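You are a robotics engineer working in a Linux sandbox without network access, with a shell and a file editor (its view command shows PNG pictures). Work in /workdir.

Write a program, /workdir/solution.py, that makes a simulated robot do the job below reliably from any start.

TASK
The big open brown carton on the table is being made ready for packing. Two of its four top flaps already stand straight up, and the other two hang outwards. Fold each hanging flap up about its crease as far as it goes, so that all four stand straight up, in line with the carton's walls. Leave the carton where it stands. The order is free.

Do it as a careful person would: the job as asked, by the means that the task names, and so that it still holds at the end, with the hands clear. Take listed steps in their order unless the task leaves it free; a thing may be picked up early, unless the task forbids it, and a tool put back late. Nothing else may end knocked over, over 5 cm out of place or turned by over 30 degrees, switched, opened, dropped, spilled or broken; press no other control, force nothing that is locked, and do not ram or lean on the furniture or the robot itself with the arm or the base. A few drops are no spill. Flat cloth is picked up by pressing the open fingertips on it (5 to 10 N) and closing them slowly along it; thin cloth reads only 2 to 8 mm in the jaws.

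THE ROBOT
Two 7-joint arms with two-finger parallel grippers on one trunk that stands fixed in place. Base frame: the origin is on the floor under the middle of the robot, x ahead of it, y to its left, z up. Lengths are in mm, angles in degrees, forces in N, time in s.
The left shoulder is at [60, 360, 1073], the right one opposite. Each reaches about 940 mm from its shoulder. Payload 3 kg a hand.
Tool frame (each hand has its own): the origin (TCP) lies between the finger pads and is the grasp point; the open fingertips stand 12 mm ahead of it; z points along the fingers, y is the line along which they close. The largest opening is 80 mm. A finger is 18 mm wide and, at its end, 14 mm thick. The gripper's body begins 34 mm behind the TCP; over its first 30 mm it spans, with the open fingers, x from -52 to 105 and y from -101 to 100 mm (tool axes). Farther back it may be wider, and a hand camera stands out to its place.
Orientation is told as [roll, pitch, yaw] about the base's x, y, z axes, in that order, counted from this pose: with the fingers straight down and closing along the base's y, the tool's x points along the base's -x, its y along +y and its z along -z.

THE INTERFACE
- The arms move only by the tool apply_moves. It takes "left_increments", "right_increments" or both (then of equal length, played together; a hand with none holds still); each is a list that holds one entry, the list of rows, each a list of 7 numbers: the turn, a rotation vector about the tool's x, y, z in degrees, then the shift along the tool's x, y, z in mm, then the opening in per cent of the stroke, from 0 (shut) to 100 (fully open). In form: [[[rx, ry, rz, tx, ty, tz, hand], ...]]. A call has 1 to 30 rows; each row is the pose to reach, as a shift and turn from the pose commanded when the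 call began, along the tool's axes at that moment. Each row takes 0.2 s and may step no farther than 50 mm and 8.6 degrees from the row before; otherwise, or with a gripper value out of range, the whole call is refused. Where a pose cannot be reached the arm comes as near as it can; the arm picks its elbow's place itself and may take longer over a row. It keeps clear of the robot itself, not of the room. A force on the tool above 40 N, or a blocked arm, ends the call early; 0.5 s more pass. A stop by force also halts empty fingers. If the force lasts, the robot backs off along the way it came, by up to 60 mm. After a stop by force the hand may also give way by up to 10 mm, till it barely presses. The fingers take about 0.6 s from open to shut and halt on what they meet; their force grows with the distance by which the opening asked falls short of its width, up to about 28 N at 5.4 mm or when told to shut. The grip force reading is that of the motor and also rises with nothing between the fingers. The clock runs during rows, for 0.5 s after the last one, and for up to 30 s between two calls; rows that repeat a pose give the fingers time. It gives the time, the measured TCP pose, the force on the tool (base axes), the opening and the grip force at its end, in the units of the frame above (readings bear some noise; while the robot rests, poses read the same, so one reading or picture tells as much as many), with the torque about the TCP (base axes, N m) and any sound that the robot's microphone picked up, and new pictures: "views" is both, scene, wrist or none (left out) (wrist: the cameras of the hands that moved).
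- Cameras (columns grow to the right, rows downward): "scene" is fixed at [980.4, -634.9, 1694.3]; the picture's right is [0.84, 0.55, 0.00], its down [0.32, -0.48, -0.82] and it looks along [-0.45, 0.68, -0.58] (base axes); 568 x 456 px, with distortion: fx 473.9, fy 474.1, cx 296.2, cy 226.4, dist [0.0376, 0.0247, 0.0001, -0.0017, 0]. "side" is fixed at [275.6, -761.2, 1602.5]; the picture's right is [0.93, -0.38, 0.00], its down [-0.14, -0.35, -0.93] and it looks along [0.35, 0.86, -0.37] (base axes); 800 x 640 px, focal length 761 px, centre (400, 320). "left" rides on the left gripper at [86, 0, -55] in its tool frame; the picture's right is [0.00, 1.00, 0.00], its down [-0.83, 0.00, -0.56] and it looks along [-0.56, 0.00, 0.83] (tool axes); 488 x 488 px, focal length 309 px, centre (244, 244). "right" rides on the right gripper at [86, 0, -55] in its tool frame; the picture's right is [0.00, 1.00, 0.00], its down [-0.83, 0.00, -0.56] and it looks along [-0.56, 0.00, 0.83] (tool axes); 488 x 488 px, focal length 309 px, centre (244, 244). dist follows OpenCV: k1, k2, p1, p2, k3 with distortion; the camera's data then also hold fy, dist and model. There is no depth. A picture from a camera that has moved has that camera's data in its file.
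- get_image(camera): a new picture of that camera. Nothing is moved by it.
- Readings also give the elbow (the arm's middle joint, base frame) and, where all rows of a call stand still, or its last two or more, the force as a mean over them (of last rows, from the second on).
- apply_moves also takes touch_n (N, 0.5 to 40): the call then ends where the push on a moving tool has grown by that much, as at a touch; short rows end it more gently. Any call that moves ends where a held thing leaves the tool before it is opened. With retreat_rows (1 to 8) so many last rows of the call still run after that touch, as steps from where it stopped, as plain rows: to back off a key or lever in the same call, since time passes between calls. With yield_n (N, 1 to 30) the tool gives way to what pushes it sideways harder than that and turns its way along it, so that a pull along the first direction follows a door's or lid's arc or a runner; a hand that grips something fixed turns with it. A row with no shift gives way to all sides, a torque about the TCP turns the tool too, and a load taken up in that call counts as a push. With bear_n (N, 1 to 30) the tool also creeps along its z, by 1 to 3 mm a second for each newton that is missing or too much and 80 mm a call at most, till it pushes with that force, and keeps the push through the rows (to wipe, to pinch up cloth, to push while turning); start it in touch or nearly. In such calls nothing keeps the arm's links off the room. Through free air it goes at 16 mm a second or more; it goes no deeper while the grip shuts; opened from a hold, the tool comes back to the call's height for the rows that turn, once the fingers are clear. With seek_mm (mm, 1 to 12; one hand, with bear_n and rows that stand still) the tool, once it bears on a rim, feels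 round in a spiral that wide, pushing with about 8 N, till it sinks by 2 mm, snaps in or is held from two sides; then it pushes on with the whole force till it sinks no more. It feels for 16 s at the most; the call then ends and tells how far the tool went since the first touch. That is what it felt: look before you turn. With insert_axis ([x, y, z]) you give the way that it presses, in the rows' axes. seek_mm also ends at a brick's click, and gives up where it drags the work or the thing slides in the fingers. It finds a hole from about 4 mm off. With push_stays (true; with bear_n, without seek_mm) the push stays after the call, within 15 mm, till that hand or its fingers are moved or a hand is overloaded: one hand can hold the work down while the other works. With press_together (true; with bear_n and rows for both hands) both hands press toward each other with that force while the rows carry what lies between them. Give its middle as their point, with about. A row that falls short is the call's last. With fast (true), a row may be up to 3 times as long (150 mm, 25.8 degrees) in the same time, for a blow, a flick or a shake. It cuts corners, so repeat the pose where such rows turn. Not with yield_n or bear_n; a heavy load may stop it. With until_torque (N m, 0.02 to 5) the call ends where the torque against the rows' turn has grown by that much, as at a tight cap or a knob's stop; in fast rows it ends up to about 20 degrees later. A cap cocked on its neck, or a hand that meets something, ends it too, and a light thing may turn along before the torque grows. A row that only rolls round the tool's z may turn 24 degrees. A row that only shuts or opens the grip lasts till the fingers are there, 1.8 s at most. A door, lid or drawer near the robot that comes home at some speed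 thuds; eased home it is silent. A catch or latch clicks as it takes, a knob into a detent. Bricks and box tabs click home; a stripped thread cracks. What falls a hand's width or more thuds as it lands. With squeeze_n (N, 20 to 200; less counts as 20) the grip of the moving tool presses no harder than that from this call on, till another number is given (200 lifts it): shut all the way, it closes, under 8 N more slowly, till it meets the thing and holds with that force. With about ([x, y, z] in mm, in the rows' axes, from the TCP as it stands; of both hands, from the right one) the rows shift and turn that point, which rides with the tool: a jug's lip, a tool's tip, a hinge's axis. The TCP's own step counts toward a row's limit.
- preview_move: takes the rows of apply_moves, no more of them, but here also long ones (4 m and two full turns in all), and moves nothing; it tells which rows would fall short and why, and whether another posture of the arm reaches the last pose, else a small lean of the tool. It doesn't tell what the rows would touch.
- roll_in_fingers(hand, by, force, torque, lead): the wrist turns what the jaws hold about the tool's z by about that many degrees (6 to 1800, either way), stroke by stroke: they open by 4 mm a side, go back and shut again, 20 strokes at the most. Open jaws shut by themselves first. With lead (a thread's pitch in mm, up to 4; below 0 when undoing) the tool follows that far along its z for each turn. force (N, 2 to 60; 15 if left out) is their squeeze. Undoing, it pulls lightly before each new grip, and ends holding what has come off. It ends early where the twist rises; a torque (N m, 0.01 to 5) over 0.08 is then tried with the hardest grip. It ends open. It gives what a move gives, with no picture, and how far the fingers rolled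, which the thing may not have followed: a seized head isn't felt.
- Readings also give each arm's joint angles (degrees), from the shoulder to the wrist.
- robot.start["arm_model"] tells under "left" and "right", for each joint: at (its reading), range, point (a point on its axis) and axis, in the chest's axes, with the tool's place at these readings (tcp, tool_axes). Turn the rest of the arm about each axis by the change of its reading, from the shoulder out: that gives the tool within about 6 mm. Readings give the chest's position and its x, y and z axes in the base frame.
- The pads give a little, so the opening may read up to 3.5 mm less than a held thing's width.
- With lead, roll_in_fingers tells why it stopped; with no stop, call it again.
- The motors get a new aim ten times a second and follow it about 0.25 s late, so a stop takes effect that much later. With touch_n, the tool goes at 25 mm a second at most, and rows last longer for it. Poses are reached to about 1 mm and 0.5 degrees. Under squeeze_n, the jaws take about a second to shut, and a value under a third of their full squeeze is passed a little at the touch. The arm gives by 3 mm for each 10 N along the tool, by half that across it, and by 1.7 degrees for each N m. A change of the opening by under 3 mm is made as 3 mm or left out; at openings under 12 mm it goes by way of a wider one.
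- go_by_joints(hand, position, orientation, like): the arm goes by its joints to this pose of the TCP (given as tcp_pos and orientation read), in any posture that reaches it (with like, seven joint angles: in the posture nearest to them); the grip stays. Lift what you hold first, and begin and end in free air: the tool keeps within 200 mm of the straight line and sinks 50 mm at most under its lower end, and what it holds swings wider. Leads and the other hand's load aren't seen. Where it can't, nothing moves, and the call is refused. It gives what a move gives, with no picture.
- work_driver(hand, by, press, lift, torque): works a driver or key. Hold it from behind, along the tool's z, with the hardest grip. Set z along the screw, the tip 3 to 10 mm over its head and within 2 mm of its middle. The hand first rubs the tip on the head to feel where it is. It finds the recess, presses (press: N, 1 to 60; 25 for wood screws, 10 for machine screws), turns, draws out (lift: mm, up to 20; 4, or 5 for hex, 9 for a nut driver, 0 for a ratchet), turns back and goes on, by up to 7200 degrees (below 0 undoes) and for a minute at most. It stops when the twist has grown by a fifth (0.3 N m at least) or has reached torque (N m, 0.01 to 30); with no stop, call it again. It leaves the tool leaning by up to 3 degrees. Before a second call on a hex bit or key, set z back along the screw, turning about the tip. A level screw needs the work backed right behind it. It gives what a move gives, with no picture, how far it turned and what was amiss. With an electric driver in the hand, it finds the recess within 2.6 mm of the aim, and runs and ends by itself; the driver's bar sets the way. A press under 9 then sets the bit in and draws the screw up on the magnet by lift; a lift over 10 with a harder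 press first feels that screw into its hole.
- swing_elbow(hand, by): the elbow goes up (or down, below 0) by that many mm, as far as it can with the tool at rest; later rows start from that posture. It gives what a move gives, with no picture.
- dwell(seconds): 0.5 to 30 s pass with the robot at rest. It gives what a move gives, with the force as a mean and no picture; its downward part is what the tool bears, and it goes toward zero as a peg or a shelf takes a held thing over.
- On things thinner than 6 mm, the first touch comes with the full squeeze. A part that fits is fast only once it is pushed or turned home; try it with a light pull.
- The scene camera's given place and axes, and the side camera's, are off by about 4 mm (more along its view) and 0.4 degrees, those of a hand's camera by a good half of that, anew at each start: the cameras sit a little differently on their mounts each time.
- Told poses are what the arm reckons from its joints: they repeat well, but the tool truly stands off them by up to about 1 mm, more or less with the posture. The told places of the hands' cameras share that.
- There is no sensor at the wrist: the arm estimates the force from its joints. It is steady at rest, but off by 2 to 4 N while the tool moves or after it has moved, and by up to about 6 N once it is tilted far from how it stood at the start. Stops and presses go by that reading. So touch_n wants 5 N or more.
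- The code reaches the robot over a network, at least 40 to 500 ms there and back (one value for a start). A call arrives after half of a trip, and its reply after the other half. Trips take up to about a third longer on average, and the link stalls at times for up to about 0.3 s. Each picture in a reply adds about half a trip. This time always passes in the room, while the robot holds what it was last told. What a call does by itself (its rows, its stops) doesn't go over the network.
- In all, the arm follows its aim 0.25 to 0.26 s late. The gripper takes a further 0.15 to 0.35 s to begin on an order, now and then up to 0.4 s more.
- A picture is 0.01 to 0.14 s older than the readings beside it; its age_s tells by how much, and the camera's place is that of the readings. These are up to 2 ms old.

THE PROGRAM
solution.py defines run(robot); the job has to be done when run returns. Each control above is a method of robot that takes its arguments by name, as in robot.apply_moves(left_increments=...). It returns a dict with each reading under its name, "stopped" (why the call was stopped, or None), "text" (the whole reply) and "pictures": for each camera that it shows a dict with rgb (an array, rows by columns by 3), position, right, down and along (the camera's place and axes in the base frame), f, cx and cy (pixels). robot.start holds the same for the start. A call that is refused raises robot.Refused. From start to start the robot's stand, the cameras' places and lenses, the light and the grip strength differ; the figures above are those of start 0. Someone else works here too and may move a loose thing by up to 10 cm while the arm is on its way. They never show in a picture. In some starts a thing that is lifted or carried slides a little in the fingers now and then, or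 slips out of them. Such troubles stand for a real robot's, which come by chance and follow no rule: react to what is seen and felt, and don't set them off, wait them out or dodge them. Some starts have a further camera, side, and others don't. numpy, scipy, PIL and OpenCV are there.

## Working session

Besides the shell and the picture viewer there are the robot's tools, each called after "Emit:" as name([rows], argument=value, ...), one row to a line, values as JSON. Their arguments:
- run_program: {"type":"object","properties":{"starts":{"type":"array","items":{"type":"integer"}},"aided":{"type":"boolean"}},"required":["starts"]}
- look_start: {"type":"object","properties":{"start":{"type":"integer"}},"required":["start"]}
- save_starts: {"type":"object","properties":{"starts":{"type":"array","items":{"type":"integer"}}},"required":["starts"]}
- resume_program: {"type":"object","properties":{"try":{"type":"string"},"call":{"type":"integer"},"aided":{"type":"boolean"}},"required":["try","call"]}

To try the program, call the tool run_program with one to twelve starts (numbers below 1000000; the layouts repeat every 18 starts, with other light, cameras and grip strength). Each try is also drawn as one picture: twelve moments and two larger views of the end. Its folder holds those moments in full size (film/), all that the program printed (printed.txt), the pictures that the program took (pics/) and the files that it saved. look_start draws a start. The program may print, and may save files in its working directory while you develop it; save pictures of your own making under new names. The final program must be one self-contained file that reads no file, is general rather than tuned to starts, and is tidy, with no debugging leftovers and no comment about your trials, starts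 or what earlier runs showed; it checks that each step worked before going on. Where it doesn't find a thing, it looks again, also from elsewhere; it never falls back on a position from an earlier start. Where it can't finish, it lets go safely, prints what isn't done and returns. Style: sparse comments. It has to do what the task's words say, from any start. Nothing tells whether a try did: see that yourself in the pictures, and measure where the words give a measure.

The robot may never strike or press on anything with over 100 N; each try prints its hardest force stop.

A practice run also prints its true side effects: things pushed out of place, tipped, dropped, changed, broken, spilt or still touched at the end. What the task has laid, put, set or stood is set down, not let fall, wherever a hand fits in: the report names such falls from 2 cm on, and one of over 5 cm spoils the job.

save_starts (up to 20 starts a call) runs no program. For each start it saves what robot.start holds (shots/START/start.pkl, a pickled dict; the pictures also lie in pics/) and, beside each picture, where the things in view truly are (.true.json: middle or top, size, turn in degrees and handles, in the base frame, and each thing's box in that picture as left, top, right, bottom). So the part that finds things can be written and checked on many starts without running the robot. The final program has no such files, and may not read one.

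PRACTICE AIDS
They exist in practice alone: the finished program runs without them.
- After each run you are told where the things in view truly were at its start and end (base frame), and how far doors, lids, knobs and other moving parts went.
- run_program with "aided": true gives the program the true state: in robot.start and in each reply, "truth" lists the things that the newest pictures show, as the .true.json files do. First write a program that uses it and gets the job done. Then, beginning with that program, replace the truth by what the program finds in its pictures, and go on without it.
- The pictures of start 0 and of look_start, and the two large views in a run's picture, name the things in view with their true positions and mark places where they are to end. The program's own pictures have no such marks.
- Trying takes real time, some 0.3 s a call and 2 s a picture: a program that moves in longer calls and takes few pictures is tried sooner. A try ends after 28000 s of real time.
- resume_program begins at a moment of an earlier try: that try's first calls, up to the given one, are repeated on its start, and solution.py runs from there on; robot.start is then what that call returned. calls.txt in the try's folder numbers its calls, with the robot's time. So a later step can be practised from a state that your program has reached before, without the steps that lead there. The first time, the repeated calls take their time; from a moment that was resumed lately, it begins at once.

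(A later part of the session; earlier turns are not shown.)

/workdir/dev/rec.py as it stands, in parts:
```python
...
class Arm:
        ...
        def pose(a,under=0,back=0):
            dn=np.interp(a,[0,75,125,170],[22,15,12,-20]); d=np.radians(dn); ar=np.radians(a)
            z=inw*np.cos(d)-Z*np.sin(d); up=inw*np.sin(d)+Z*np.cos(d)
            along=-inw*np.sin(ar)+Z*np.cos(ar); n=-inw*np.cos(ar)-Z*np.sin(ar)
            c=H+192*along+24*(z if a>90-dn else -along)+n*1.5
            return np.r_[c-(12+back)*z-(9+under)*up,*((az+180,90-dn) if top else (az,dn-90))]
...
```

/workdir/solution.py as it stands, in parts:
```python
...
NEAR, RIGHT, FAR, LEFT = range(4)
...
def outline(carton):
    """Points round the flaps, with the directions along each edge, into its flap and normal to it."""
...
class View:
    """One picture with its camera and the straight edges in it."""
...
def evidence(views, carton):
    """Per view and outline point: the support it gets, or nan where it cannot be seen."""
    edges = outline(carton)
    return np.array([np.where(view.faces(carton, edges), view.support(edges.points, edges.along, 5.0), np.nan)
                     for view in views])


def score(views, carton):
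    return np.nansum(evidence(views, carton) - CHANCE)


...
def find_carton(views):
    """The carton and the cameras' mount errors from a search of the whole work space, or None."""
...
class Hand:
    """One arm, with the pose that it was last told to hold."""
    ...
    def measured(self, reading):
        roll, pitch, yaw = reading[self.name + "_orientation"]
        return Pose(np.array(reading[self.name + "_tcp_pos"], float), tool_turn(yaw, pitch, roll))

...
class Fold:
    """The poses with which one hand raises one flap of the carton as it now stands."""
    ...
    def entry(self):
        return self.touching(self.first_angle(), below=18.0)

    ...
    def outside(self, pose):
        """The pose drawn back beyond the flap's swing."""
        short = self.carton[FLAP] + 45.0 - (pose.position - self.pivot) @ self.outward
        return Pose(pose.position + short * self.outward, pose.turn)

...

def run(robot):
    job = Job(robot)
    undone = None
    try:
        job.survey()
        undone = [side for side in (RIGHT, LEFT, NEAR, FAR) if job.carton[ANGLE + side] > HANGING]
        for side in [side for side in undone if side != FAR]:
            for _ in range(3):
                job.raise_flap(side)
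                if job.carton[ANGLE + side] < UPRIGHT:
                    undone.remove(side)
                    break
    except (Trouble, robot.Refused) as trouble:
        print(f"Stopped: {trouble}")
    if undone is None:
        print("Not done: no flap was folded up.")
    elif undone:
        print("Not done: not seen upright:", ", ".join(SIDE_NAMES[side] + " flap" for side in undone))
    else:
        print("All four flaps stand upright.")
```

Emit:
run_program(starts=[21,22,23,24,25,26,27,28,29,30,31,32])

```text
start 21: the program ran to its end; ended at 123 s after 66 calls; force stops 0; side effects: none; picture: runs/007_start21/film.png
truly, at the start (base frame, mm): big carton right flap middle [513.0, 100.0, 1076.0], turned to 125.3 degrees (shut 0.0, open 172.0); big carton back flap middle [850.0, -217.0, 1076.0], turned to 125.3 degrees (shut 0.0, open 172.0)
truly, at the end (base frame, mm): big carton right flap middle [595.0, 102.0, 1228.0], turned to -0.0 degrees (shut 0.0, open 172.0); big carton back flap middle [851.0, -135.0, 1228.0], turned to -0.0 degrees (shut 0.0, open 172.0)
truly, parts that move: big carton right flap turns from 0 (shut) to 172 (open) degrees: 125.3 at the start, -0 to 125.9 on the way, -0 at the end; big carton back flap turns from 0 (shut) to 172 (open) degrees: 125.3 at the start, -0 to 125.3 on the way, -0 at the end; big carton front flap turns from 0 (shut) to 172 (open) degrees: -0 at the start, -0 to -0 on the way, -0 at the end
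All four flaps stand upright.

start 22: the program ran to its end; ended at 104 s after 63 calls; force stops 0; side effects: none; picture: runs/007_start22/film.png
truly, at the start (base frame, mm): big carton right flap middle [513.0, 200.0, 1076.0], turned to 125.3 degrees (shut 0.0, open 172.0); big carton back flap middle [850.0, -117.0, 1076.0], turned to 125.3 degrees (shut 0.0, open 172.0)
truly, at the end (base frame, mm): big carton right flap middle [594.0, 201.0, 1228.0], turned to -0.0 degrees (shut 0.0, open 172.0); big carton back flap middle [850.0, -36.0, 1228.0], turned to -0.0 degrees (shut 0.0, open 172.0)
truly, parts that move: big carton right flap turns from 0 (shut) to 172 (open) degrees: 125.3 at the start, -0 to 125.9 on the way, -0 at the end; big carton back flap turns from 0 (shut) to 172 (open) degrees: 125.3 at the start, -0 to 125.3 on the way, -0 at the end; big carton front flap turns from 0 (shut) to 172 (open) degrees: -0 at the start, -0 to -0 on the way, -0 at the end
All four flaps stand upright.

start 23: the program ran to its end; ended at 101 s after 65 calls; force stops 0; side effects: none; picture: runs/007_start23/film.png
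truly, at the start (base frame, mm): big carton right flap middle [513.0, 150.0, 1076.0], turned to 125.3 degrees (shut 0.0, open 172.0); big carton back flap middle [850.0, -167.0, 1076.0], turned to 125.3 degrees (shut 0.0, open 172.0)
truly, at the end (base frame, mm): big carton right flap middle [594.0, 152.0, 1228.0], turned to -0.0 degrees (shut 0.0, open 172.0); big carton back flap middle [849.0, -85.0, 1228.0], turned to -0.0 degrees (shut 0.0, open 172.0)
truly, parts that move: big carton right flap turns from 0 (shut) to 172 (open) degrees: 125.3 at the start, 0 to 125.8 on the way, -0 at the end; big carton back flap turns from 0 (shut) to 172 (open) degrees: 125.3 at the start, -0 to 125.3 on the way, -0 at the end; big carton front flap turns from 0 (shut) to 172 (open) degrees: -0 at the start, -0 to -0 on the way, -0 at the end
All four flaps stand upright.

start 24: the program ran to its end; ended at 103 s after 65 calls; force stops 0; side effects: none; picture: runs/007_start24/film.png
truly, at the start (base frame, mm): big carton right flap middle [513.0, 100.0, 1076.0], turned to 125.3 degrees (shut 0.0, open 172.0); big carton back flap middle [850.0, -217.0, 1076.0], turned to 125.3 degrees (shut 0.0, open 172.0)
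truly, at the end (base frame, mm): big carton right flap middle [594.0, 103.0, 1228.0], turned to -0.0 degrees (shut 0.0, open 172.0); big carton back flap middle [849.0, -134.0, 1228.0], turned to -0.0 degrees (shut 0.0, open 172.0)
truly, parts that move: big carton right flap turns from 0 (shut) to 172 (open) degrees: 125.3 at the start, -0 to 125.9 on the way, -0 at the end; big carton back flap turns from 0 (shut) to 172 (open) degrees: 125.3 at the start, -0 to 125.3 on the way, -0 at the end; big carton front flap turns from 0 (shut) to 172 (open) degrees: -0 at the start, -0 to -0 on the way, -0 at the end
All four flaps stand upright.

start 25: the program ran to its end; ended at 116 s after 72 calls; force stops 0; side effects: none; picture: runs/007_start25/film.png
truly, at the start (base frame, mm): big carton right flap middle [513.0, 200.0, 1076.0], turned to 125.3 degrees (shut 0.0, open 172.0); big carton back flap middle [850.0, -117.0, 1076.0], turned to 125.3 degrees (shut 0.0, open 172.0)
truly, at the end (base frame, mm): big carton right flap middle [513.0, 202.0, 1075.0], turned to 125.9 degrees (shut 0.0, open 172.0); big carton back flap middle [849.0, -35.0, 1228.0], turned to -0.0 degrees (shut 0.0, open 172.0)
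truly, parts that move: big carton right flap turns from 0 (shut) to 172 (open) degrees: 125.3 at the start, 125.3 to 125.9 on the way, 125.9 at the end; big carton back flap turns from 0 (shut) to 172 (open) degrees: 125.3 at the start, -0 to 125.3 on the way, -0 at the end
near flap: the right hand did not arrive (out of reach)
near flap: the right hand did not arrive (out of reach)
near flap: the right hand did not arrive (out of reach)
Not done: not seen upright: near flap

start 26: the program ran to its end; ended at 99 s after 63 calls; force stops 0; side effects: none; picture: runs/007_start26/film.png
truly, at the start (base frame, mm): big carton right flap middle [513.0, 150.0, 1076.0], turned to 125.3 degrees (shut 0.0, open 172.0); big carton back flap middle [850.0, -167.0, 1076.0], turned to 125.3 degrees (shut 0.0, open 172.0); big carton front flap middle [850.0, 386.0, 1228.0], turned to -0.0 degrees (shut 0.0, open 172.0)
truly, at the end (base frame, mm): big carton right flap middle [594.0, 151.0, 1228.0], turned to -0.0 degrees (shut 0.0, open 172.0); big carton back flap middle [850.0, -85.0, 1228.0], turned to -0.0 degrees (shut 0.0, open 172.0)
truly, parts that move: big carton right flap turns from 0 (shut) to 172 (open) degrees: 125.3 at the start, -0 to 125.8 on the way, -0 at the end; big carton back flap turns from 0 (shut) to 172 (open) degrees: 125.3 at the start, -0 to 125.3 on the way, -0 at the end; big carton front flap turns from 0 (shut) to 172 (open) degrees: -0 at the start, -0 to -0 on the way, -0 at the end
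Not done: not seen upright: far flap

start 27: the program ran to its end; ended at 105 s after 66 calls; force stops 0; side effects: none; picture: runs/007_start27/film.png
truly, at the start (base frame, mm): big carton right flap middle [513.0, 100.0, 1076.0], turned to 125.3 degrees (shut 0.0, open 172.0); big carton back flap middle [850.0, -217.0, 1076.0], turned to 125.3 degrees (shut 0.0, open 172.0)
truly, at the end (base frame, mm): big carton right flap middle [595.0, 102.0, 1228.0], turned to -0.0 degrees (shut 0.0, open 172.0); big carton back flap middle [850.0, -135.0, 1228.0], turned to -0.0 degrees (shut 0.0, open 172.0)
truly, parts that move: big carton right flap turns from 0 (shut) to 172 (open) degrees: 125.3 at the start, -0 to 125.8 on the way, -0 at the end; big carton back flap turns from 0 (shut) to 172 (open) degrees: 125.3 at the start, -0 to 125.3 on the way, -0 at the end; big carton front flap turns from 0 (shut) to 172 (open) degrees: -0 at the start, -0 to -0 on the way, -0 at the end
All four flaps stand upright.

start 28: the program ran to its end; ended at 113 s after 70 calls; force stops 0; side effects: none; picture: runs/007_start28/film.png
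truly, at the start (base frame, mm): big carton right flap middle [513.0, 200.0, 1076.0], turned to 125.3 degrees (shut 0.0, open 172.0); big carton back flap middle [850.0, -117.0, 1076.0], turned to 125.3 degrees (shut 0.0, open 172.0)
truly, at the end (base frame, mm): big carton right flap middle [595.0, 202.0, 1228.0], turned to -0.0 degrees (shut 0.0, open 172.0); big carton back flap middle [850.0, -35.0, 1228.0], turned to -0.0 degrees (shut 0.0, open 172.0)
truly, parts that move: big carton right flap turns from 0 (shut) to 172 (open) degrees: 125.3 at the start, -0 to 125.9 on the way, -0 at the end; big carton back flap turns from 0 (shut) to 172 (open) degrees: 125.3 at the start, -0 to 125.3 on the way, -0 at the end; big carton front flap turns from 0 (shut) to 172 (open) degrees: -0 at the start, -0 to -0 on the way, -0 at the end
All four flaps stand upright.

start 29: the program ran to its end; ended at 114 s after 68 calls; force stops 0; side effects: none; picture: runs/007_start29/film.png
truly, at the start (base frame, mm): big carton right flap middle [513.0, 150.0, 1076.0], turned to 125.3 degrees (shut 0.0, open 172.0); big carton back flap middle [850.0, -167.0, 1076.0], turned to 125.3 degrees (shut 0.0, open 172.0)
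truly, at the end (base frame, mm): big carton right flap middle [594.0, 151.0, 1228.0], turned to -0.0 degrees (shut 0.0, open 172.0); big carton back flap middle [850.0, -85.0, 1228.0], turned to -0.0 degrees (shut 0.0, open 172.0)
truly, parts that move: big carton right flap turns from 0 (shut) to 172 (open) degrees: 125.3 at the start, -0 to 125.9 on the way, -0 at the end; big carton back flap turns from 0 (shut) to 172 (open) degrees: 125.3 at the start, -0 to 125.3 on the way, -0 at the end; big carton front flap turns from 0 (shut) to 172 (open) degrees: -0 at the start, -0 to -0 on the way, -0 at the end
All four flaps stand upright.

start 30: the program ran to its end; ended at 114 s after 64 calls; force stops 0; side effects: none; picture: runs/007_start30/film.png
truly, at the start (base frame, mm): big carton right flap middle [513.0, 200.0, 1076.0], turned to 125.3 degrees (shut 0.0, open 172.0); big carton back flap middle [850.0, -117.0, 1076.0], turned to 125.3 degrees (shut 0.0, open 172.0)
truly, at the end (base frame, mm): big carton right flap middle [595.0, 201.0, 1228.0], turned to -0.0 degrees (shut 0.0, open 172.0); big carton back flap middle [850.0, -36.0, 1228.0], turned to -0.0 degrees (shut 0.0, open 172.0)
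truly, parts that move: big carton right flap turns from 0 (shut) to 172 (open) degrees: 125.3 at the start, -0 to 125.8 on the way, -0 at the end; big carton back flap turns from 0 (shut) to 172 (open) degrees: 125.3 at the start, -0 to 125.3 on the way, -0 at the end; big carton front flap turns from 0 (shut) to 172 (open) degrees: -0 at the start, -0 to -0 on the way, -0 at the end
All four flaps stand upright.

start 31: the program ran to its end; ended at 96 s after 64 calls; force stops 0; side effects: none; picture: runs/007_start31/film.png
truly, at the start (base frame, mm): big carton right flap middle [513.0, 150.0, 1076.0], turned to 125.3 degrees (shut 0.0, open 172.0); big carton back flap middle [850.0, -167.0, 1076.0], turned to 125.3 degrees (shut 0.0, open 172.0)
truly, at the end (base frame, mm): big carton right flap middle [594.0, 150.0, 1228.0], turned to -0.0 degrees (shut 0.0, open 172.0); big carton back flap middle [850.0, -86.0, 1228.0], turned to -0.0 degrees (shut 0.0, open 172.0)
truly, parts that move: big carton right flap turns from 0 (shut) to 172 (open) degrees: 125.3 at the start, -0 to 125.7 on the way, -0 at the end; big carton back flap turns from 0 (shut) to 172 (open) degrees: 125.3 at the start, 0 to 125.3 on the way, -0 at the end; big carton front flap turns from 0 (shut) to 172 (open) degrees: -0 at the start, -0 to -0 on the way, -0 at the end
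All four flaps stand upright.

start 32: the program ran to its end; ended at 106 s after 67 calls; force stops 0; side effects: none; picture: runs/007_start32/film.png
truly, at the start (base frame, mm): big carton right flap middle [513.0, 150.0, 1076.0], turned to 125.3 degrees (shut 0.0, open 172.0); big carton back flap middle [850.0, -167.0, 1076.0], turned to 125.3 degrees (shut 0.0, open 172.0)
truly, at the end (base frame, mm): big carton right flap middle [594.0, 152.0, 1228.0], turned to -0.0 degrees (shut 0.0, open 172.0); big carton back flap middle [849.0, -85.0, 1228.0], turned to -0.0 degrees (shut 0.0, open 172.0)
truly, parts that move: big carton right flap turns from 0 (shut) to 172 (open) degrees: 125.3 at the start, 0 to 125.8 on the way, -0 at the end; big carton back flap turns from 0 (shut) to 172 (open) degrees: 125.3 at the start, -0 to 125.3 on the way, -0 at the end; big carton front flap turns from 0 (shut) to 172 (open) degrees: -0 at the start, -0 to -0 on the way, -0 at the end
All four flaps stand upright.
```

```bash
cd /workdir; grep LOOK runs/007_start25/dbg.txt; cat runs/007_start25/calls.txt | tail -42 | tr '\n' ';'; echo; grep LOOK runs/007_start26/dbg.txt
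```

```text
['LOOK', ['left', 'right', 'scene', 'side'], [], [851.8, 201.9, 0.0, 1128.4, 257.4, 237.6, 192.1, 12.8, 125.1, 125.1, 0.5, -0.9], [0.89, 0.73, 0.89, 0.91], 0.8, [(191, 0.91), (145, 0.88), (134, 0.82), (132, 0.77)]]
['LOOK', ['left', 'scene', 'side'], [], [851.5, 201.6, -0.0, 1128.4, 257.4, 237.6, 192.1, 12.8, 125.2, 125.2, 0.6, -0.8], [0.96, 0.89, 0.39], 0.96, [(141, 0.76), (96, 0.96), (87, 0.59), (101, 0.49)]]
['LOOK', ['left', 'scene', 'side'], [], [851.7, 201.6, 0.0, 1128.4, 257.4, 237.6, 192.1, 12.8, 125.1, 125.3, 0.6, -0.8], [0.96, 0.9, 0.59], 0.96, [(141, 0.67), (95, 0.79), (87, 0.93), (101, 0.82)]]
['LOOK', ['left', 'scene', 'side'], [1], [851.6, 202.3, 0.0, 1128.4, 257.4, 237.6, 192.1, 12.8, 125.2, 9.9, 0.5, -0.9], [0.96, 0.66, 0.64], 0.96, [(132, 0.73), (122, 0.82), (59, 0.77), (92, 0.71)]]
['LOOK', ['left', 'right', 'scene', 'side'], [1], [851.1, 203.2, -0.2, 1128.4, 257.4, 237.6, 192.1, 12.8, 125.6, -0.4, 0.5, -1.0], [0.95, 0.76, 0.93, 0.9], 0.85, [(175, 0.92), (165, 0.91), (83, 0.85), (129, 0.81)]]
['LOOK', ['left', 'scene', 'side'], [], [851.2, 202.9, -0.2, 1128.4, 257.4, 237.5, 192.1, 12.8, 125.6, -0.4, 0.5, -0.9], [0.95, 0.91, 0.93], 0.95, [(127, 0.92), (130, 0.96), (58, 0.95), (92, 0.9)]]
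['LOOK', ['left', 'right', 'scene', 'side'], [0], [851.1, 203.2, -0.2, 1128.4, 257.4, 237.5, 192.0, 12.7, 125.7, -0.3, 0.5, -1.0], [0.95, 0.75, 0.92, 0.9], 0.85, [(175, 0.92), (165, 0.91), (83, 0.83), (129, 0.81)]]
['LOOK', ['left', 'scene', 'side'], [], [851.2, 202.8, -0.2, 1128.4, 257.4, 237.5, 192.0, 12.7, 125.6, -0.4, 0.5, -0.9], [0.95, 0.92, 0.88], 0.95, [(127, 0.93), (130, 0.96), (58, 0.96), (92, 0.82)]]
['LOOK', ['left', 'right', 'scene', 'side'], [0], [851.1, 203.0, -0.2, 1128.4, 257.4, 237.5, 192.0, 12.7, 125.7, -0.4, 0.5, -1.0], [0.95, 0.79, 0.92, 0.91], 0.87, [(175, 0.93), (164, 0.93), (83, 0.83), (129, 0.83)]]
['LOOK', ['left', 'scene', 'side'], [], [851.1, 202.8, -0.2, 1128.4, 257.4, 237.5, 192.0, 12.7, 125.6, -0.4, 0.5, -0.9], [0.95, 0.93, 0.93], 0.95, [(127, 0.93), (130, 0.97), (58, 0.94), (92, 0.91)]]
['LOOK', ['left', 'right', 'scene', 'side'], [0], [851.0, 203.1, -0.2, 1128.3, 257.4, 237.5, 191.9, 12.7, 125.7, -0.4, 0.5, -0.9], [0.95, 0.76, 0.93, 0.89], 0.86, [(175, 0.92), (165, 0.89), (83, 0.83), (129, 0.84)]]
31 52.0 s apply_moves;32 54.7 s apply_moves;33 54.8 s get_image;34 55.0 s get_image;35 55.2 s get_image;36 55.5 s get_image;37 59.4 s apply_moves;38 64.3 s apply_moves;39 64.4 s get_image;40 64.7 s get_image;41 64.9 s get_image;42 68.3 s apply_moves;43 69.9 s apply_moves;44 74.9 s apply_moves;45 75.0 s get_image;46 75.2 s get_image;47 75.4 s get_image;48 75.6 s get_image;49 79.0 s apply_moves;50 84.0 s apply_moves;51 84.1 s get_image;52 84.3 s get_image;53 84.5 s get_image;54 88.1 s apply_moves;55 89.9 s apply_moves;56 94.9 s apply_moves;57 95.0 s get_image;58 95.2 s get_image;59 95.5 s get_image;60 95.7 s get_image;61 99.7 s apply_moves;62 104.7 s apply_moves;63 104.8 s get_image;64 105.0 s get_image;65 105.2 s get_image;66 108.5 s apply_moves;67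 110.3 s apply_moves;68 115.4 s apply_moves;69 115.5 s get_image;70 115.7 s get_image;71 115.9 s get_image;72 116.2 s get_image;
['LOOK', ['left', 'right', 'scene', 'side'], [], [851.2, 151.4, 0.2, 1130.7, 256.9, 237.5, 191.1, 12.9, 125.4, 125.0, 26.3, -1.5], [0.8, 0.83, 0.87, 0.78], 0.82, [(144, 0.9), (135, 0.91), (127, 0.63), (118, 0.81)]]
['LOOK', ['left', 'scene', 'side'], [], [851.5, 151.9, 0.2, 1130.7, 256.9, 237.5, 191.1, 12.9, 125.4, 125.2, 25.7, -1.5], [0.76, 0.86, 0.73], 0.76, [(96, 0.92), (85, 0.82), (89, 0.6), (83, 0.78)]]
['LOOK', ['left', 'scene', 'side'], [], [851.4, 151.8, 0.2, 1130.8, 256.9, 237.5, 191.1, 12.9, 125.4, 125.3, 24.6, -1.4], [0.75, 0.85, 0.78], 0.75, [(96, 0.92), (84, 0.87), (88, 0.61), (83, 0.78)]]
['LOOK', ['left', 'scene', 'side'], [1], [851.5, 153.3, 0.2, 1130.8, 256.9, 237.5, 191.1, 13.0, 125.5, 10.3, 23.7, -1.4], [0.81, 0.72, 0.74], 0.81, [(94, 0.83), (126, 0.81), (77, 0.65), (67, 0.68)]]
['LOOK', ['left', 'right', 'scene', 'side'], [1], [851.2, 153.2, 0.2, 1130.7, 256.9, 237.4, 191.1, 13.0, 125.7, 0.2, 23.0, -1.3], [0.81, 0.79, 0.82, 0.79], 0.8, [(140, 0.91), (161, 0.86), (95, 0.61), (103, 0.74)]]
['LOOK', ['left', 'scene', 'side'], [], [851.6, 153.3, 0.2, 1130.7, 256.9, 237.4, 191.0, 13.0, 125.7, 0.2, 22.3, -1.3], [0.81, 0.84, 0.78], 0.81, [(92, 0.93), (127, 0.89), (69, 0.61), (66, 0.71)]]
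['LOOK', ['left', 'scene', 'side'], [], [851.7, 153.6, 0.2, 1130.7, 256.9, 237.4, 191.0, 13.0, 125.7, 0.2, 21.7, -1.2], [0.77, 0.83, 0.77], 0.77, [(92, 0.91), (127, 0.9), (65, 0.53), (66, 0.67)]]
['LOOK', ['left', 'scene', 'side'], [0], [852.2, 152.6, 0.1, 1130.7, 256.8, 237.4, 191.0, 13.0, 9.1, 0.2, 21.1, -1.2], [0.72, 0.77, 0.77], 0.72, [(123, 0.75), (114, 0.87), (60, 0.62), (66, 0.7)]]
['LOOK', ['left', 'right', 'scene', 'side'], [0], [851.9, 153.0, 0.1, 1130.7, 256.8, 237.4, 191.0, 13.0, -0.6, 0.3, 20.7, -1.2], [0.68, 0.73, 0.8, 0.84], 0.7, [(156, 0.75), (145, 0.87), (80, 0.54), (94, 0.81)]]
```

View /workdir/runs/007_start25/film.png

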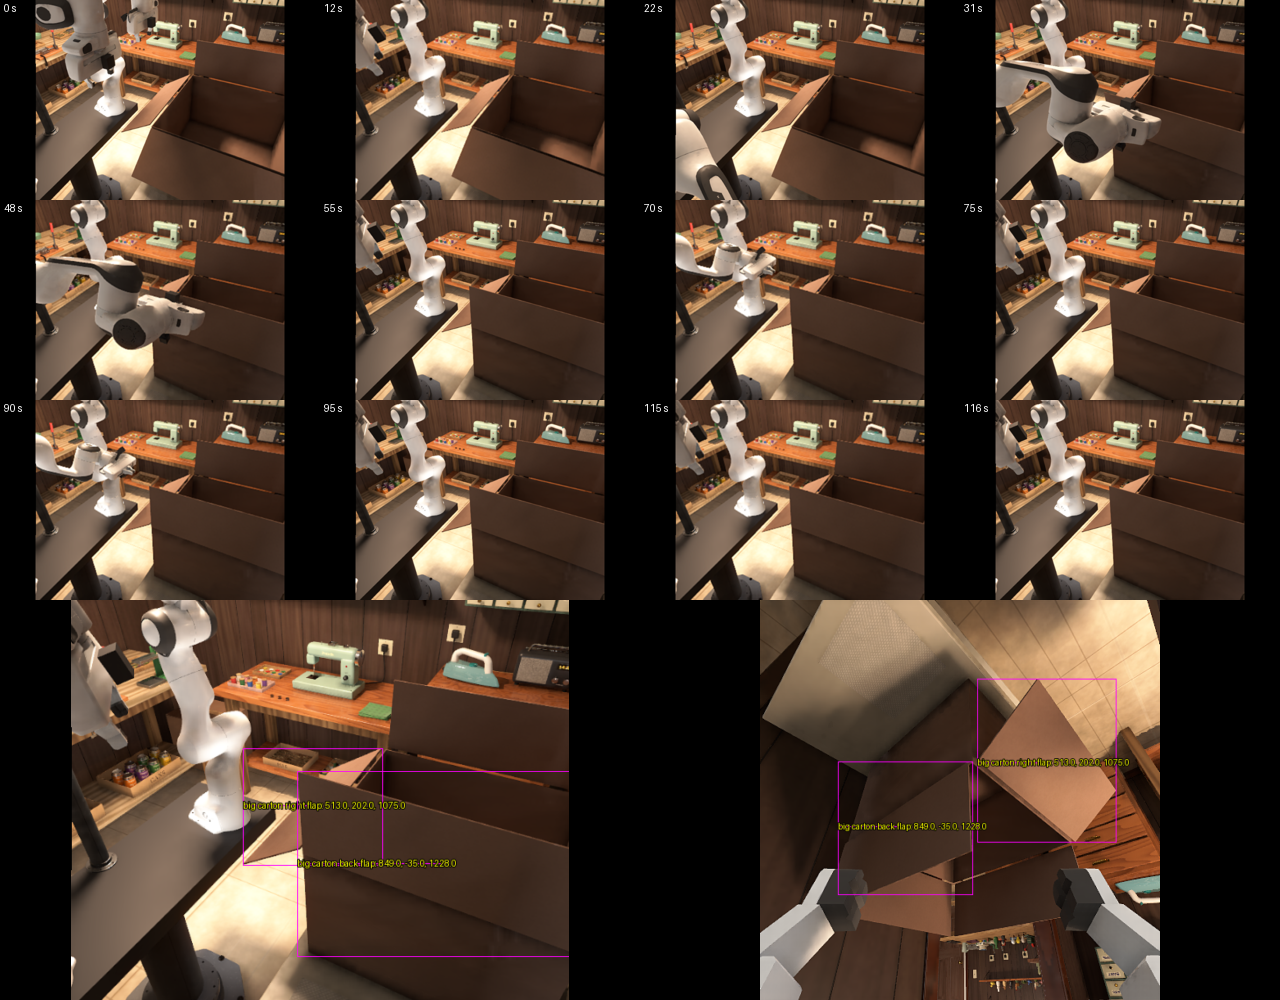

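```bash
cd /workdir && cp solution.py dev/sol_v2.py && cat dev/kin.py && python - <<'EOF'
s=open('dev/sol_v2.py').read()
s=s[:s.index('def run(robot):')]
s+='''
def run(robot):
    print(robot.start.keys())
    print(robot.start["text"][:1500])
    class H: pass
    r = robot.dwell(seconds=0.5)
    print(r["text"])
    hand = Hand.__new__(Hand)
    hand.robot, hand.name, hand.shoulder = robot, "right", np.array([60,-360,1073.])
    hand.pose = hand.measured(r)
    carton = np.array([851.2, 202.9, -0.2, 1128.4, 257.4, 237.5, 192.1, 12.8, 125.6, -0.4, 0.5, -0.9])
    fold = Fold(carton, NEAR, hand)
    ready = fold.outside(fold.entry())
    print(ready.position, fold.pivot, hand.pose.position)
    back = hand.pose.turn.inv()
    rows = [np.r_[(back * ready.turn).as_rotvec(degrees=True) * k, back.apply(ready.position - hand.pose.position) * k, 0].tolist() for k in np.linspace(0, 1, 9)[1:]]
    print(robot.preview_move(right_increments=[rows])["text"])
    print(robot.apply_moves(right_increments=[rows], views="scene")["text"])
'''
open('solution.py','w').write(s)
EOF
```

```text
import pickle, numpy as np
from scipy.spatial.transform import Rotation as Rot
from scipy.optimize import least_squares
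S=pickle.load(open('/workdir/shots/0/start.pkl','rb'))
CH=np.array([0,0,1073.])
def fk(hand,q):
    m=S['arm_model'][hand]
    R=np.eye(3);t=np.zeros(3);pts=[]
    for i in range(7):
        p=np.array(m['point'][i]);a=np.array(m['axis'][i])
        pts.append(R@p+t+CH)
        Ri=Rot.from_rotvec(a/np.linalg.norm(a)*np.radians(q[i]-m['at'][i])).as_matrix()
        t=R@(p-Ri@p)+t;R=R@Ri
    return R@np.array(m['tcp'])+t+CH,R@np.array(m['tool_axes']).T,pts
def ik(hand,p,R,q0,w=0.02):
    m=S['arm_model'][hand];lo,hi=np.array(m['range']).T
    mid=(lo+hi)/2;half=(hi-lo)/2
    def f(q):
        a,B,_=fk(hand,q)
        return np.r_[a-p,np.degrees(Rot.from_matrix(R.T@B).as_rotvec())*5,w*(q-q0),1.5*((q-mid)/half)**5]
    r=least_squares(f,np.clip(q0,lo+1,hi-1),bounds=(lo,hi))
    return r.x,np.linalg.norm(r.fun[:6]),np.min(np.minimum(r.x-lo,hi-r.x))
def tool(az,dn,roll=0):
    R0=np.diag([-1.,1,-1])
    return Rot.from_euler('z',az,degrees=True).as_matrix()@Rot.from_euler('y',-(90-dn),degrees=True).as_matrix()@R0@Rot.from_euler('z',roll,degrees=True).as_matrix()
def follow(hand,poses,q=None):
    q=np.array(S['arm_model'][hand]['at']) if q is None else q
    p,R,_=fk(hand,q);out=[]
    for p1,R1 in poses:
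        rv=Rot.from_matrix(R.T@R1).as_rotvec()
        n=int(max(np.linalg.norm(p1-p)/50,np.degrees(np.linalg.norm(rv))/10))+1
        worst=0;mm=999
        for k in range(1,n+1):
            q,e,mg=ik(hand,p+(p1-p)*k/n,R@Rot.from_rotvec(rv*k/n).as_matrix(),q)
            worst=max(worst,e);mm=min(mm,mg)
        p,R=p1,R1
        out.append((q.copy(),worst,mm))
    return out
if __name__=='__main__':
    np.set_printoptions(precision=0,suppress=True,linewidth=200)
    for name,hand,H,out in [('near R','right',np.array([593,20,1131.]),np.array([-1.,0,0])),('near R','right',np.array([593,150,1131.]),np.array([-1.,0,0])),('near L','left',np.array([593,100,1131.]),np.array([-1.,0,0])),('side','right',np.array([700,-137,1131.]),np.array([0,-1.,0]))]:
      for dn in (0,15,30):
        az=np.degrees(np.arctan2(-out[1],-out[0]))
        poses=[]
        poses.append((H+out*230+[0,0,150],tool(az,45)))
        poses.append((H+out*210+[0,0,-130],tool(az,dn)))
        for a,d in ((135,dn),(90,dn),(45,30),(0,40)):
            a=np.radians(a);poses.append((H+175*(out*np.sin(a)+np.array([0,0,1])*np.cos(a))+out*15,tool(az,d)))
        print(name,H,dn)
        for q,e,m in follow(hand,poses): print('   ',q,round(e,1),round(m),'elbow',fk(hand,q)[2][3],'wrist',fk(hand,q)[2][4])
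```

Emit:
resume_program(try="007_start25", call=41)

```text
start 25: the program ran to its end; ended at 68 s after 3 calls; force stops 0; side effects: none; picture: runs/008_start25/film.png
truly, at the start (base frame, mm): big carton right flap middle [513.0, 200.0, 1076.0], turned to 125.3 degrees (shut 0.0, open 172.0); big carton back flap middle [850.0, -117.0, 1076.0], turned to 125.3 degrees (shut 0.0, open 172.0)
truly, at the end (base frame, mm): big carton right flap middle [513.0, 202.0, 1075.0], turned to 125.9 degrees (shut 0.0, open 172.0); big carton back flap middle [849.0, -35.0, 1228.0], turned to -0.0 degrees (shut 0.0, open 172.0)
truly, parts that move: big carton right flap turns from 0 (shut) to 172 (open) degrees: 125.3 at the start, 125.3 to 125.9 on the way, 125.9 at the end; big carton back flap turns from 0 (shut) to 172 (open) degrees: 125.3 at the start, -0 to 125.3 on the way, -0 at the end
dict_keys(['stopped', 'text', 'time', 'left_tcp_pos', 'left_orientation', 'left_wrist_force', 'left_wrist_torque', 'left_grip_width', 'left_grip_force', 'left_joint angles', 'left_elbow', 'right_tcp_pos', 'right_orientation', 'right_wrist_force', 'right_wrist_torque', 'right_grip_width', 'right_grip_force', 'right_joint angles', 'right_elbow', 'chest position', 'chest axes', 'taken', 'pictures', 'arm_model'])
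taken
time: 66.1
left_tcp_pos: [379.7, 330.3, 1529.8]
left_orientation: [-0.1, -18.1, -20.0]
left_wrist_force: [-1.5, 2.4, -1.2]
left_mean force: [-1.45, 2.37, -1.25]
left_wrist_torque: [-0.24, 0.04, -0.16]
left_grip_width: 80.0
left_grip_force: 0.1
left_joint angles: [10.1, -26.9, -4.3, 77.3, 2.7, 111.9, -12.7]
left_elbow: [-7.0, 378.0, 1392.0]
right_tcp_pos: [356.0, 205.1, 1199.2]
right_orientation: [-0.6, 78.4, 179.2]
right_wrist_force: [1.5, 1.6, 1.0]
right_mean force: [1.31, 1.69, 0.95]
right_wrist_torque: [-0.46, 0.23, -0.41]
right_grip_width: 0.0
right_grip_force: 15.2
right_joint angles: [52.1, 7.1, 27.8, 110.6, -87.0, 77.4, -64.6]
right_elbow: [98.0, -247.9, 1378.0]
chest position: [0.1, -0.1, 1073.0]
chest axes: [[1.0, 0.0, 0.0], [0.0, 1.0, 0.0], [0.0, 0.0, 1.0]]
[356.70301266 204.62612712 986.49600678] [ 593.80156817  203.79849367 1128.4       ] [ 356.   205.1 1199.2]
right hand would fall short: row 5, 6, 7, 8 (row 5: the arm would meet the other arm; short by 11.0 mm and 0.0 degrees; another posture of the arm reaches the last pose)
time: 67.7
left_tcp_pos: [379.6, 330.2, 1529.9]
left_orientation: [-0.1, -18.1, -20.0]
left_wrist_force: [-1.7, 2.0, -1.3]
left_wrist_torque: [-0.18, -0.01, -0.13]
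left_grip_width: 80.0
left_grip_force: 0.1
left_joint angles: [10.1, -26.9, -4.3, 77.3, 2.7, 111.9, -12.7]
left_elbow: [-7.0, 378.0, 1392.0]
right_tcp_pos: [356.4, 204.4, 1077.0]
right_orientation: [-0.7, 78.5, 179.1]
right_wrist_force: [2.2, 0.1, 0.2]
right_wrist_torque: [-0.35, 0.25, -0.2]
right_grip_width: 0.0
right_grip_force: 15.0
right_joint angles: [53.5, 16.5, 27.1, 115.3, -93.2, 79.6, -51.1]
right_elbow: [124.8, -208.9, 1354.9]
right hand out of reach, approached as far as the arm can: row 5 (row 5: the arm would meet the other arm; short by 11.0 mm and 0.0 degrees)
right joints allow a turn about the tool's z of: [170.0, -150.0]
chest position: [0.1, -0.1, 1073.0]
chest axes: [[1.0, 0.0, 0.0], [0.0, 1.0, 0.0], [0.0, 0.0, 1.0]]
```

```bash
cd /workdir && cp dev/sol_v2.py solution.py && cat runs/007_start26/pics/003_left.json; echo; ls runs/007_start26/pics | grep png | tr '\n' ' '; cat > dev/load.py <<'EOF'
import json, glob, os, numpy as np
from PIL import Image
def pic(path):
    d = json.load(open(path[:-4] + '.json'))
    d['rgb'] = np.array(Image.open(path).convert('RGB'))
    return d
def looks(run):
    out, cur = [], {}
    for p in sorted(glob.glob(run + '/pics/*.png')):
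        n, name = os.path.basename(p)[:-4].split('_', 1)
        if n == '000':
            continue
        if name in cur or (name in ('left', 'right') and 'scene' in cur):
            out.append(cur); cur = {}
        cur[name] = pic(p)
    if cur: out.append(cur)
    return out
EOF
python - <<'EOF'
import sys; sys.path[:0]=['/workdir','/workdir/dev']
from load import *
import solution as S
L=looks('/workdir/runs/007_start26')
print([list(l) for l in L])
print({k:(v if k!='rgb' else v.shape) for k,v in L[0]['scene'].items()})
views=[S.View(n,p) for n,p in L[0].items()]
c,m=S.find_carton(views)
print(np.round(c,1))
for a in range(-4,40,2):
    o=c.copy(); o[S.ANGLE+S.FAR]=a
    e=S.evidence(views,o); f=S.outline(o).side==S.FAR
    print(a, round(S.score(views,o),1), np.round(np.nansum(e[:,f]-S.CHANCE,1),1), np.isfinite(e[:,f]).sum(1))
EOF
```

```text
{"position": [286.8, 363.5, 1555.8], "right": [0.3391, 0.9408, 0.0023], "down": [0.5774, -0.21, 0.789], "along": [0.7427, -0.2662, -0.6144], "f": 308.8, "cx": 244.0, "cy": 244.0, "age_s": 0.044}
000_left.png 000_right.png 000_scene.png 000_side.png 003_left.png 004_right.png 005_scene.png 006_side.png 010_left.png 011_scene.png 012_side.png 014_left.png 015_scene.png 016_side.png 019_left.png 020_scene.png 021_side.png 038_left.png 039_right.png 040_scene.png 041_side.png 045_left.png 046_scene.png 047_side.png 049_left.png 050_scene.png 051_side.png 054_left.png 055_scene.png 056_side.png 071_left.png 072_right.png 074_scene.png 075_side.png [['left', 'right', 'scene', 'side'], ['left', 'scene', 'side'], ['left', 'scene', 'side'], ['left', 'scene', 'side'], ['left', 'right', 'scene', 'side'], ['left', 'scene', 'side'], ['left', 'scene', 'side'], ['left', 'scene', 'side'], ['left', 'right', 'scene', 'side']]
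{'position': [823.5, -494.3, 1896.5], 'right': [0.9173, 0.3981, 0.0], 'down': [0.3082, -0.71, -0.6332], 'along': [-0.2521, 0.5808, -0.774], 'f': 500.7, 'cx': 296.2, 'cy': 226.4, 'fy': 500.9, 'dist': [0.0376, 0.0247, 0.0001, -0.0017, 0], 'model': 'radial', 'age_s': 0.041, 'rgb': (456, 568, 3)}
[ 8.5120e+02  1.5140e+02  2.0000e-01  1.1307e+03  2.5690e+02  2.3750e+02
  1.9110e+02  1.2900e+01  1.2540e+02  1.2500e+02  2.6300e+01 -1.5000e+00]
-4 267.7 [26.5 15.9  0.   0. ] [43 40  0  0]
-2 272.0 [28.3 17.1  0.   0. ] [43 40  0  0]
0 274.0 [26.7 17.5  0.   0. ] [43 40  0  0]
2 269.6 [22.9 17.   0.   0. ] [41 40  0  0]
4 265.9 [20.  16.1  0.   0. ] [41 40  0  0]
6 264.0 [18.4 15.9  0.   0. ] [41 40  0  0]
8 261.3 [17.1 14.4  0.   0. ] [41 39  0  0]
10 257.9 [16.4 11.7  0.   0. ] [41 39  0  0]
12 255.9 [15.  11.1  0.   0. ] [41 39  0  0]
14 254.4 [14.5 10.1  0.   0. ] [41 38  0  0]
16 255.3 [14.3 11.2  0.   0. ] [41 38  0  0]
18 255.0 [14.1 11.2  0.   0. ] [41 38  0  0]
20 255.9 [14.5 12.   0.  -0.4] [41 38  0 11]
22 265.2 [13.1 13.9  0.   8.4] [41 39  0 25]
24 272.7 [13.4 13.4  0.  16.2] [41 38  0 38]
26 272.9 [14.8 14.5  0.  13.8] [41 38  0 48]
28 272.2 [15.1 15.3  0.  12. ] [41 38  0 48]
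30 273.2 [16.7 14.3  0.  12.4] [41 38  0 48]
32 274.4 [18.4 12.   0.  14.2] [41 38  0 48]
34 271.9 [19.2  8.6  0.  14.3] [41 38  0 48]
36 266.9 [17.6  5.3  0.  14.3] [41 38  0 48]
38 261.4 [14.2  3.5  0.  14. ] [41 38  0 48]
```

```bash
cd /workdir && python - <<'EOF'
import glob, ast
for r in sorted(glob.glob('runs/007_*')):
    rows=[ast.literal_eval(l) for l in open(r+'/dbg.txt') if l.startswith("['STEP")]
    for side in (1,0):
        q=[x for x in rows if x[1]==side]
        if not q: continue
        print(r[-7:],side,'last',q[-1][2], q[0][6])
        print('   F  ',' '.join('%5.1f'%x[3] for x in q))
        print('   lag',' '.join('%5.1f'%x[5] for x in q))
EOF
```

```text
start21 1 last -3.0 True
   F     0.8   0.8   1.0   0.9   1.0   0.8   0.1   1.1   1.2   3.2   4.9
   lag   0.2   0.1  -0.1   0.5   0.7  -0.1   0.2  -0.5   0.5   1.8   2.5
start21 0 last -3.0 True
   F     1.3   1.5   1.1   0.6   1.0   0.7   0.3  -0.1   0.4   4.5   4.9
   lag   0.1   0.4   0.4  -0.5  -0.3  -0.1  -0.3  -0.5  -0.0   1.4   1.9
start22 1 last -4.5 True
   F    -0.1   1.2  -1.3   0.8   0.2   0.6  -0.2  -0.4  -0.4   0.2   4.1   4.3
   lag   0.3   0.5  -0.0   0.6  -0.0   0.6  -0.3   0.3  -0.3   0.3   1.7   2.6
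start22 0 last 3.0 True
   F     0.3   1.2   0.7  -0.3   1.2   3.0   5.0
   lag  -0.2   0.0   0.1   0.1  -0.5   1.0   1.7
start23 1 last -1.5 True
   F     1.9   1.7   1.7   1.4   1.6   1.8   1.8   2.2   3.8   5.9
   lag  -0.1   0.2  -0.5  -0.4  -0.6  -0.3  -0.8  -0.4   1.0   1.6
start23 0 last -3.0 True
   F     2.4   1.9   1.6   1.6   1.8   2.1   2.4   2.5   1.5   3.5   6.0
   lag   0.3   0.6   0.2   0.8  -0.3   0.2   0.3  -0.4   0.2   1.4   2.6
start24 1 last -3.0 True
   F     1.0   1.0  -0.3   0.0   0.5  -1.1  -0.8  -0.6  -0.1   3.1   3.1
   lag  -0.1   0.3  -0.0   0.1   0.1  -0.5  -0.4   0.3   1.0   2.1   2.2
start24 0 last -1.5 True
   F     5.4   4.8   5.3   5.6   4.9   3.4   4.9   4.8   7.8  10.1
   lag   0.4   0.4   0.1  -0.3  -0.1   0.7   0.1   0.3   1.1   2.0
start25 1 last -3.0 True
   F     1.2   1.1   1.1   1.5   1.1  -0.3   1.6   1.7   2.9   4.3   4.0
   lag  -0.8   0.0  -0.6  -0.6   0.1  -0.2  -0.7   0.0   0.1   1.4   1.8
start26 1 last -1.5 True
   F     1.2   1.2   1.6   1.3   1.9   1.7   2.0   2.3   4.0   6.1
   lag   0.5   0.7   0.1   0.3   0.2   0.4  -0.0   0.7   0.6   2.1
start26 0 last 0.0 True
   F    -2.4  -1.7  -1.8  -1.6  -1.9  -2.8  -3.1  -0.7   2.1
   lag   0.2  -0.1   0.6  -0.2   0.3   0.1   0.1   1.1   2.5
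start27 1 last -1.5 True
   F     2.1   2.2   2.5   2.7   1.5   1.8   1.9   3.1   5.3   5.0
   lag   0.1  -0.7  -0.0  -0.7  -0.6  -0.6  -0.0  -0.2   1.3   2.2
start27 0 last -4.5 True
   F    -2.2  -1.1  -0.4  -1.0  -1.3  -1.4  -1.1  -0.5   0.4  -0.0   1.0   3.5
   lag   0.5   0.2   0.8  -0.1   0.7  -0.1   0.4   0.3   0.2   0.4   1.5   1.9
start28 1 last -4.5 True
   F     2.5   2.2   2.6   2.7   2.7   2.6   2.2   2.5   2.5   3.5   6.0   5.8
   lag  -0.4  -0.4  -0.7   0.2  -0.6  -0.3  -0.6  -0.4  -0.2   0.2   1.6   2.0
start28 0 last -7.5 True
   F     2.5   2.7   2.9   3.0   3.1   3.4   2.9   2.9   2.7   2.2   2.4   3.4   6.1   7.4
   lag   0.1   0.5   0.3   0.7  -0.1   0.1   0.6   0.8   0.4   0.1   0.3   0.6   2.0   2.2
start29 1 last -6.0 True
   F     1.7   2.5   2.6   3.0   3.3   3.4   3.2   2.2   2.2   2.1   1.8   3.0   4.5
   lag   0.3   0.2   0.4   0.2   0.2   0.4   0.5   0.3   0.2   0.5   0.5   1.8   2.9
start29 0 last -3.0 True
   F    -0.9  -0.3   0.7   0.4  -0.4   0.0  -0.3   0.3   0.0   1.9   3.8
   lag   0.0   0.1  -0.2  -0.2   0.0   0.2   0.2   0.1   0.0   1.5   2.7
start30 1 last 0.0 True
   F     3.5   3.0   3.6   4.3   4.4   5.1   5.4   7.3   9.1
   lag  -0.3   0.2  -0.1  -0.1   0.1  -0.1   0.1   1.6   2.5
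start30 0 last -3.0 True
   F    -0.7  -0.9  -1.1  -1.6  -1.6  -1.4  -1.6  -1.8  -1.8   0.5   2.7
   lag   0.0   0.0   0.1   0.2   0.5   0.4   0.6  -0.1   0.3   1.8   2.5
start31 1 last -1.5 True
   F    -2.3  -2.5  -2.2  -3.5  -3.7  -3.2  -3.0  -3.1  -0.5   0.4
   lag  -0.4  -0.1  -0.2  -0.2  -0.6  -0.6  -0.1  -0.4   1.2   2.7
start31 0 last -1.5 True
   F    -0.7  -0.7  -0.4  -0.0   0.1  -0.1  -0.2   0.8   2.3   3.7
   lag   0.0   0.4   0.3   0.8   0.3   0.2   0.4   0.2   1.0   2.8
start32 1 last -3.0 True
   F     2.1   2.9   2.9   2.4   2.5   3.0   3.8   3.7   3.6   5.5   6.3
   lag   0.3  -0.1   0.2  -0.4  -0.1  -0.4   0.1  -0.2  -0.1   1.2   2.1
start32 0 last -4.5 True
   F    -0.8  -1.0  -1.4  -1.5  -1.4  -1.9  -2.2  -1.9  -0.7  -0.9   2.7   3.3
   lag  -0.3   0.3   0.2   0.0   0.7  -0.1   0.6   0.2  -0.5   0.2   1.4   2.8
```

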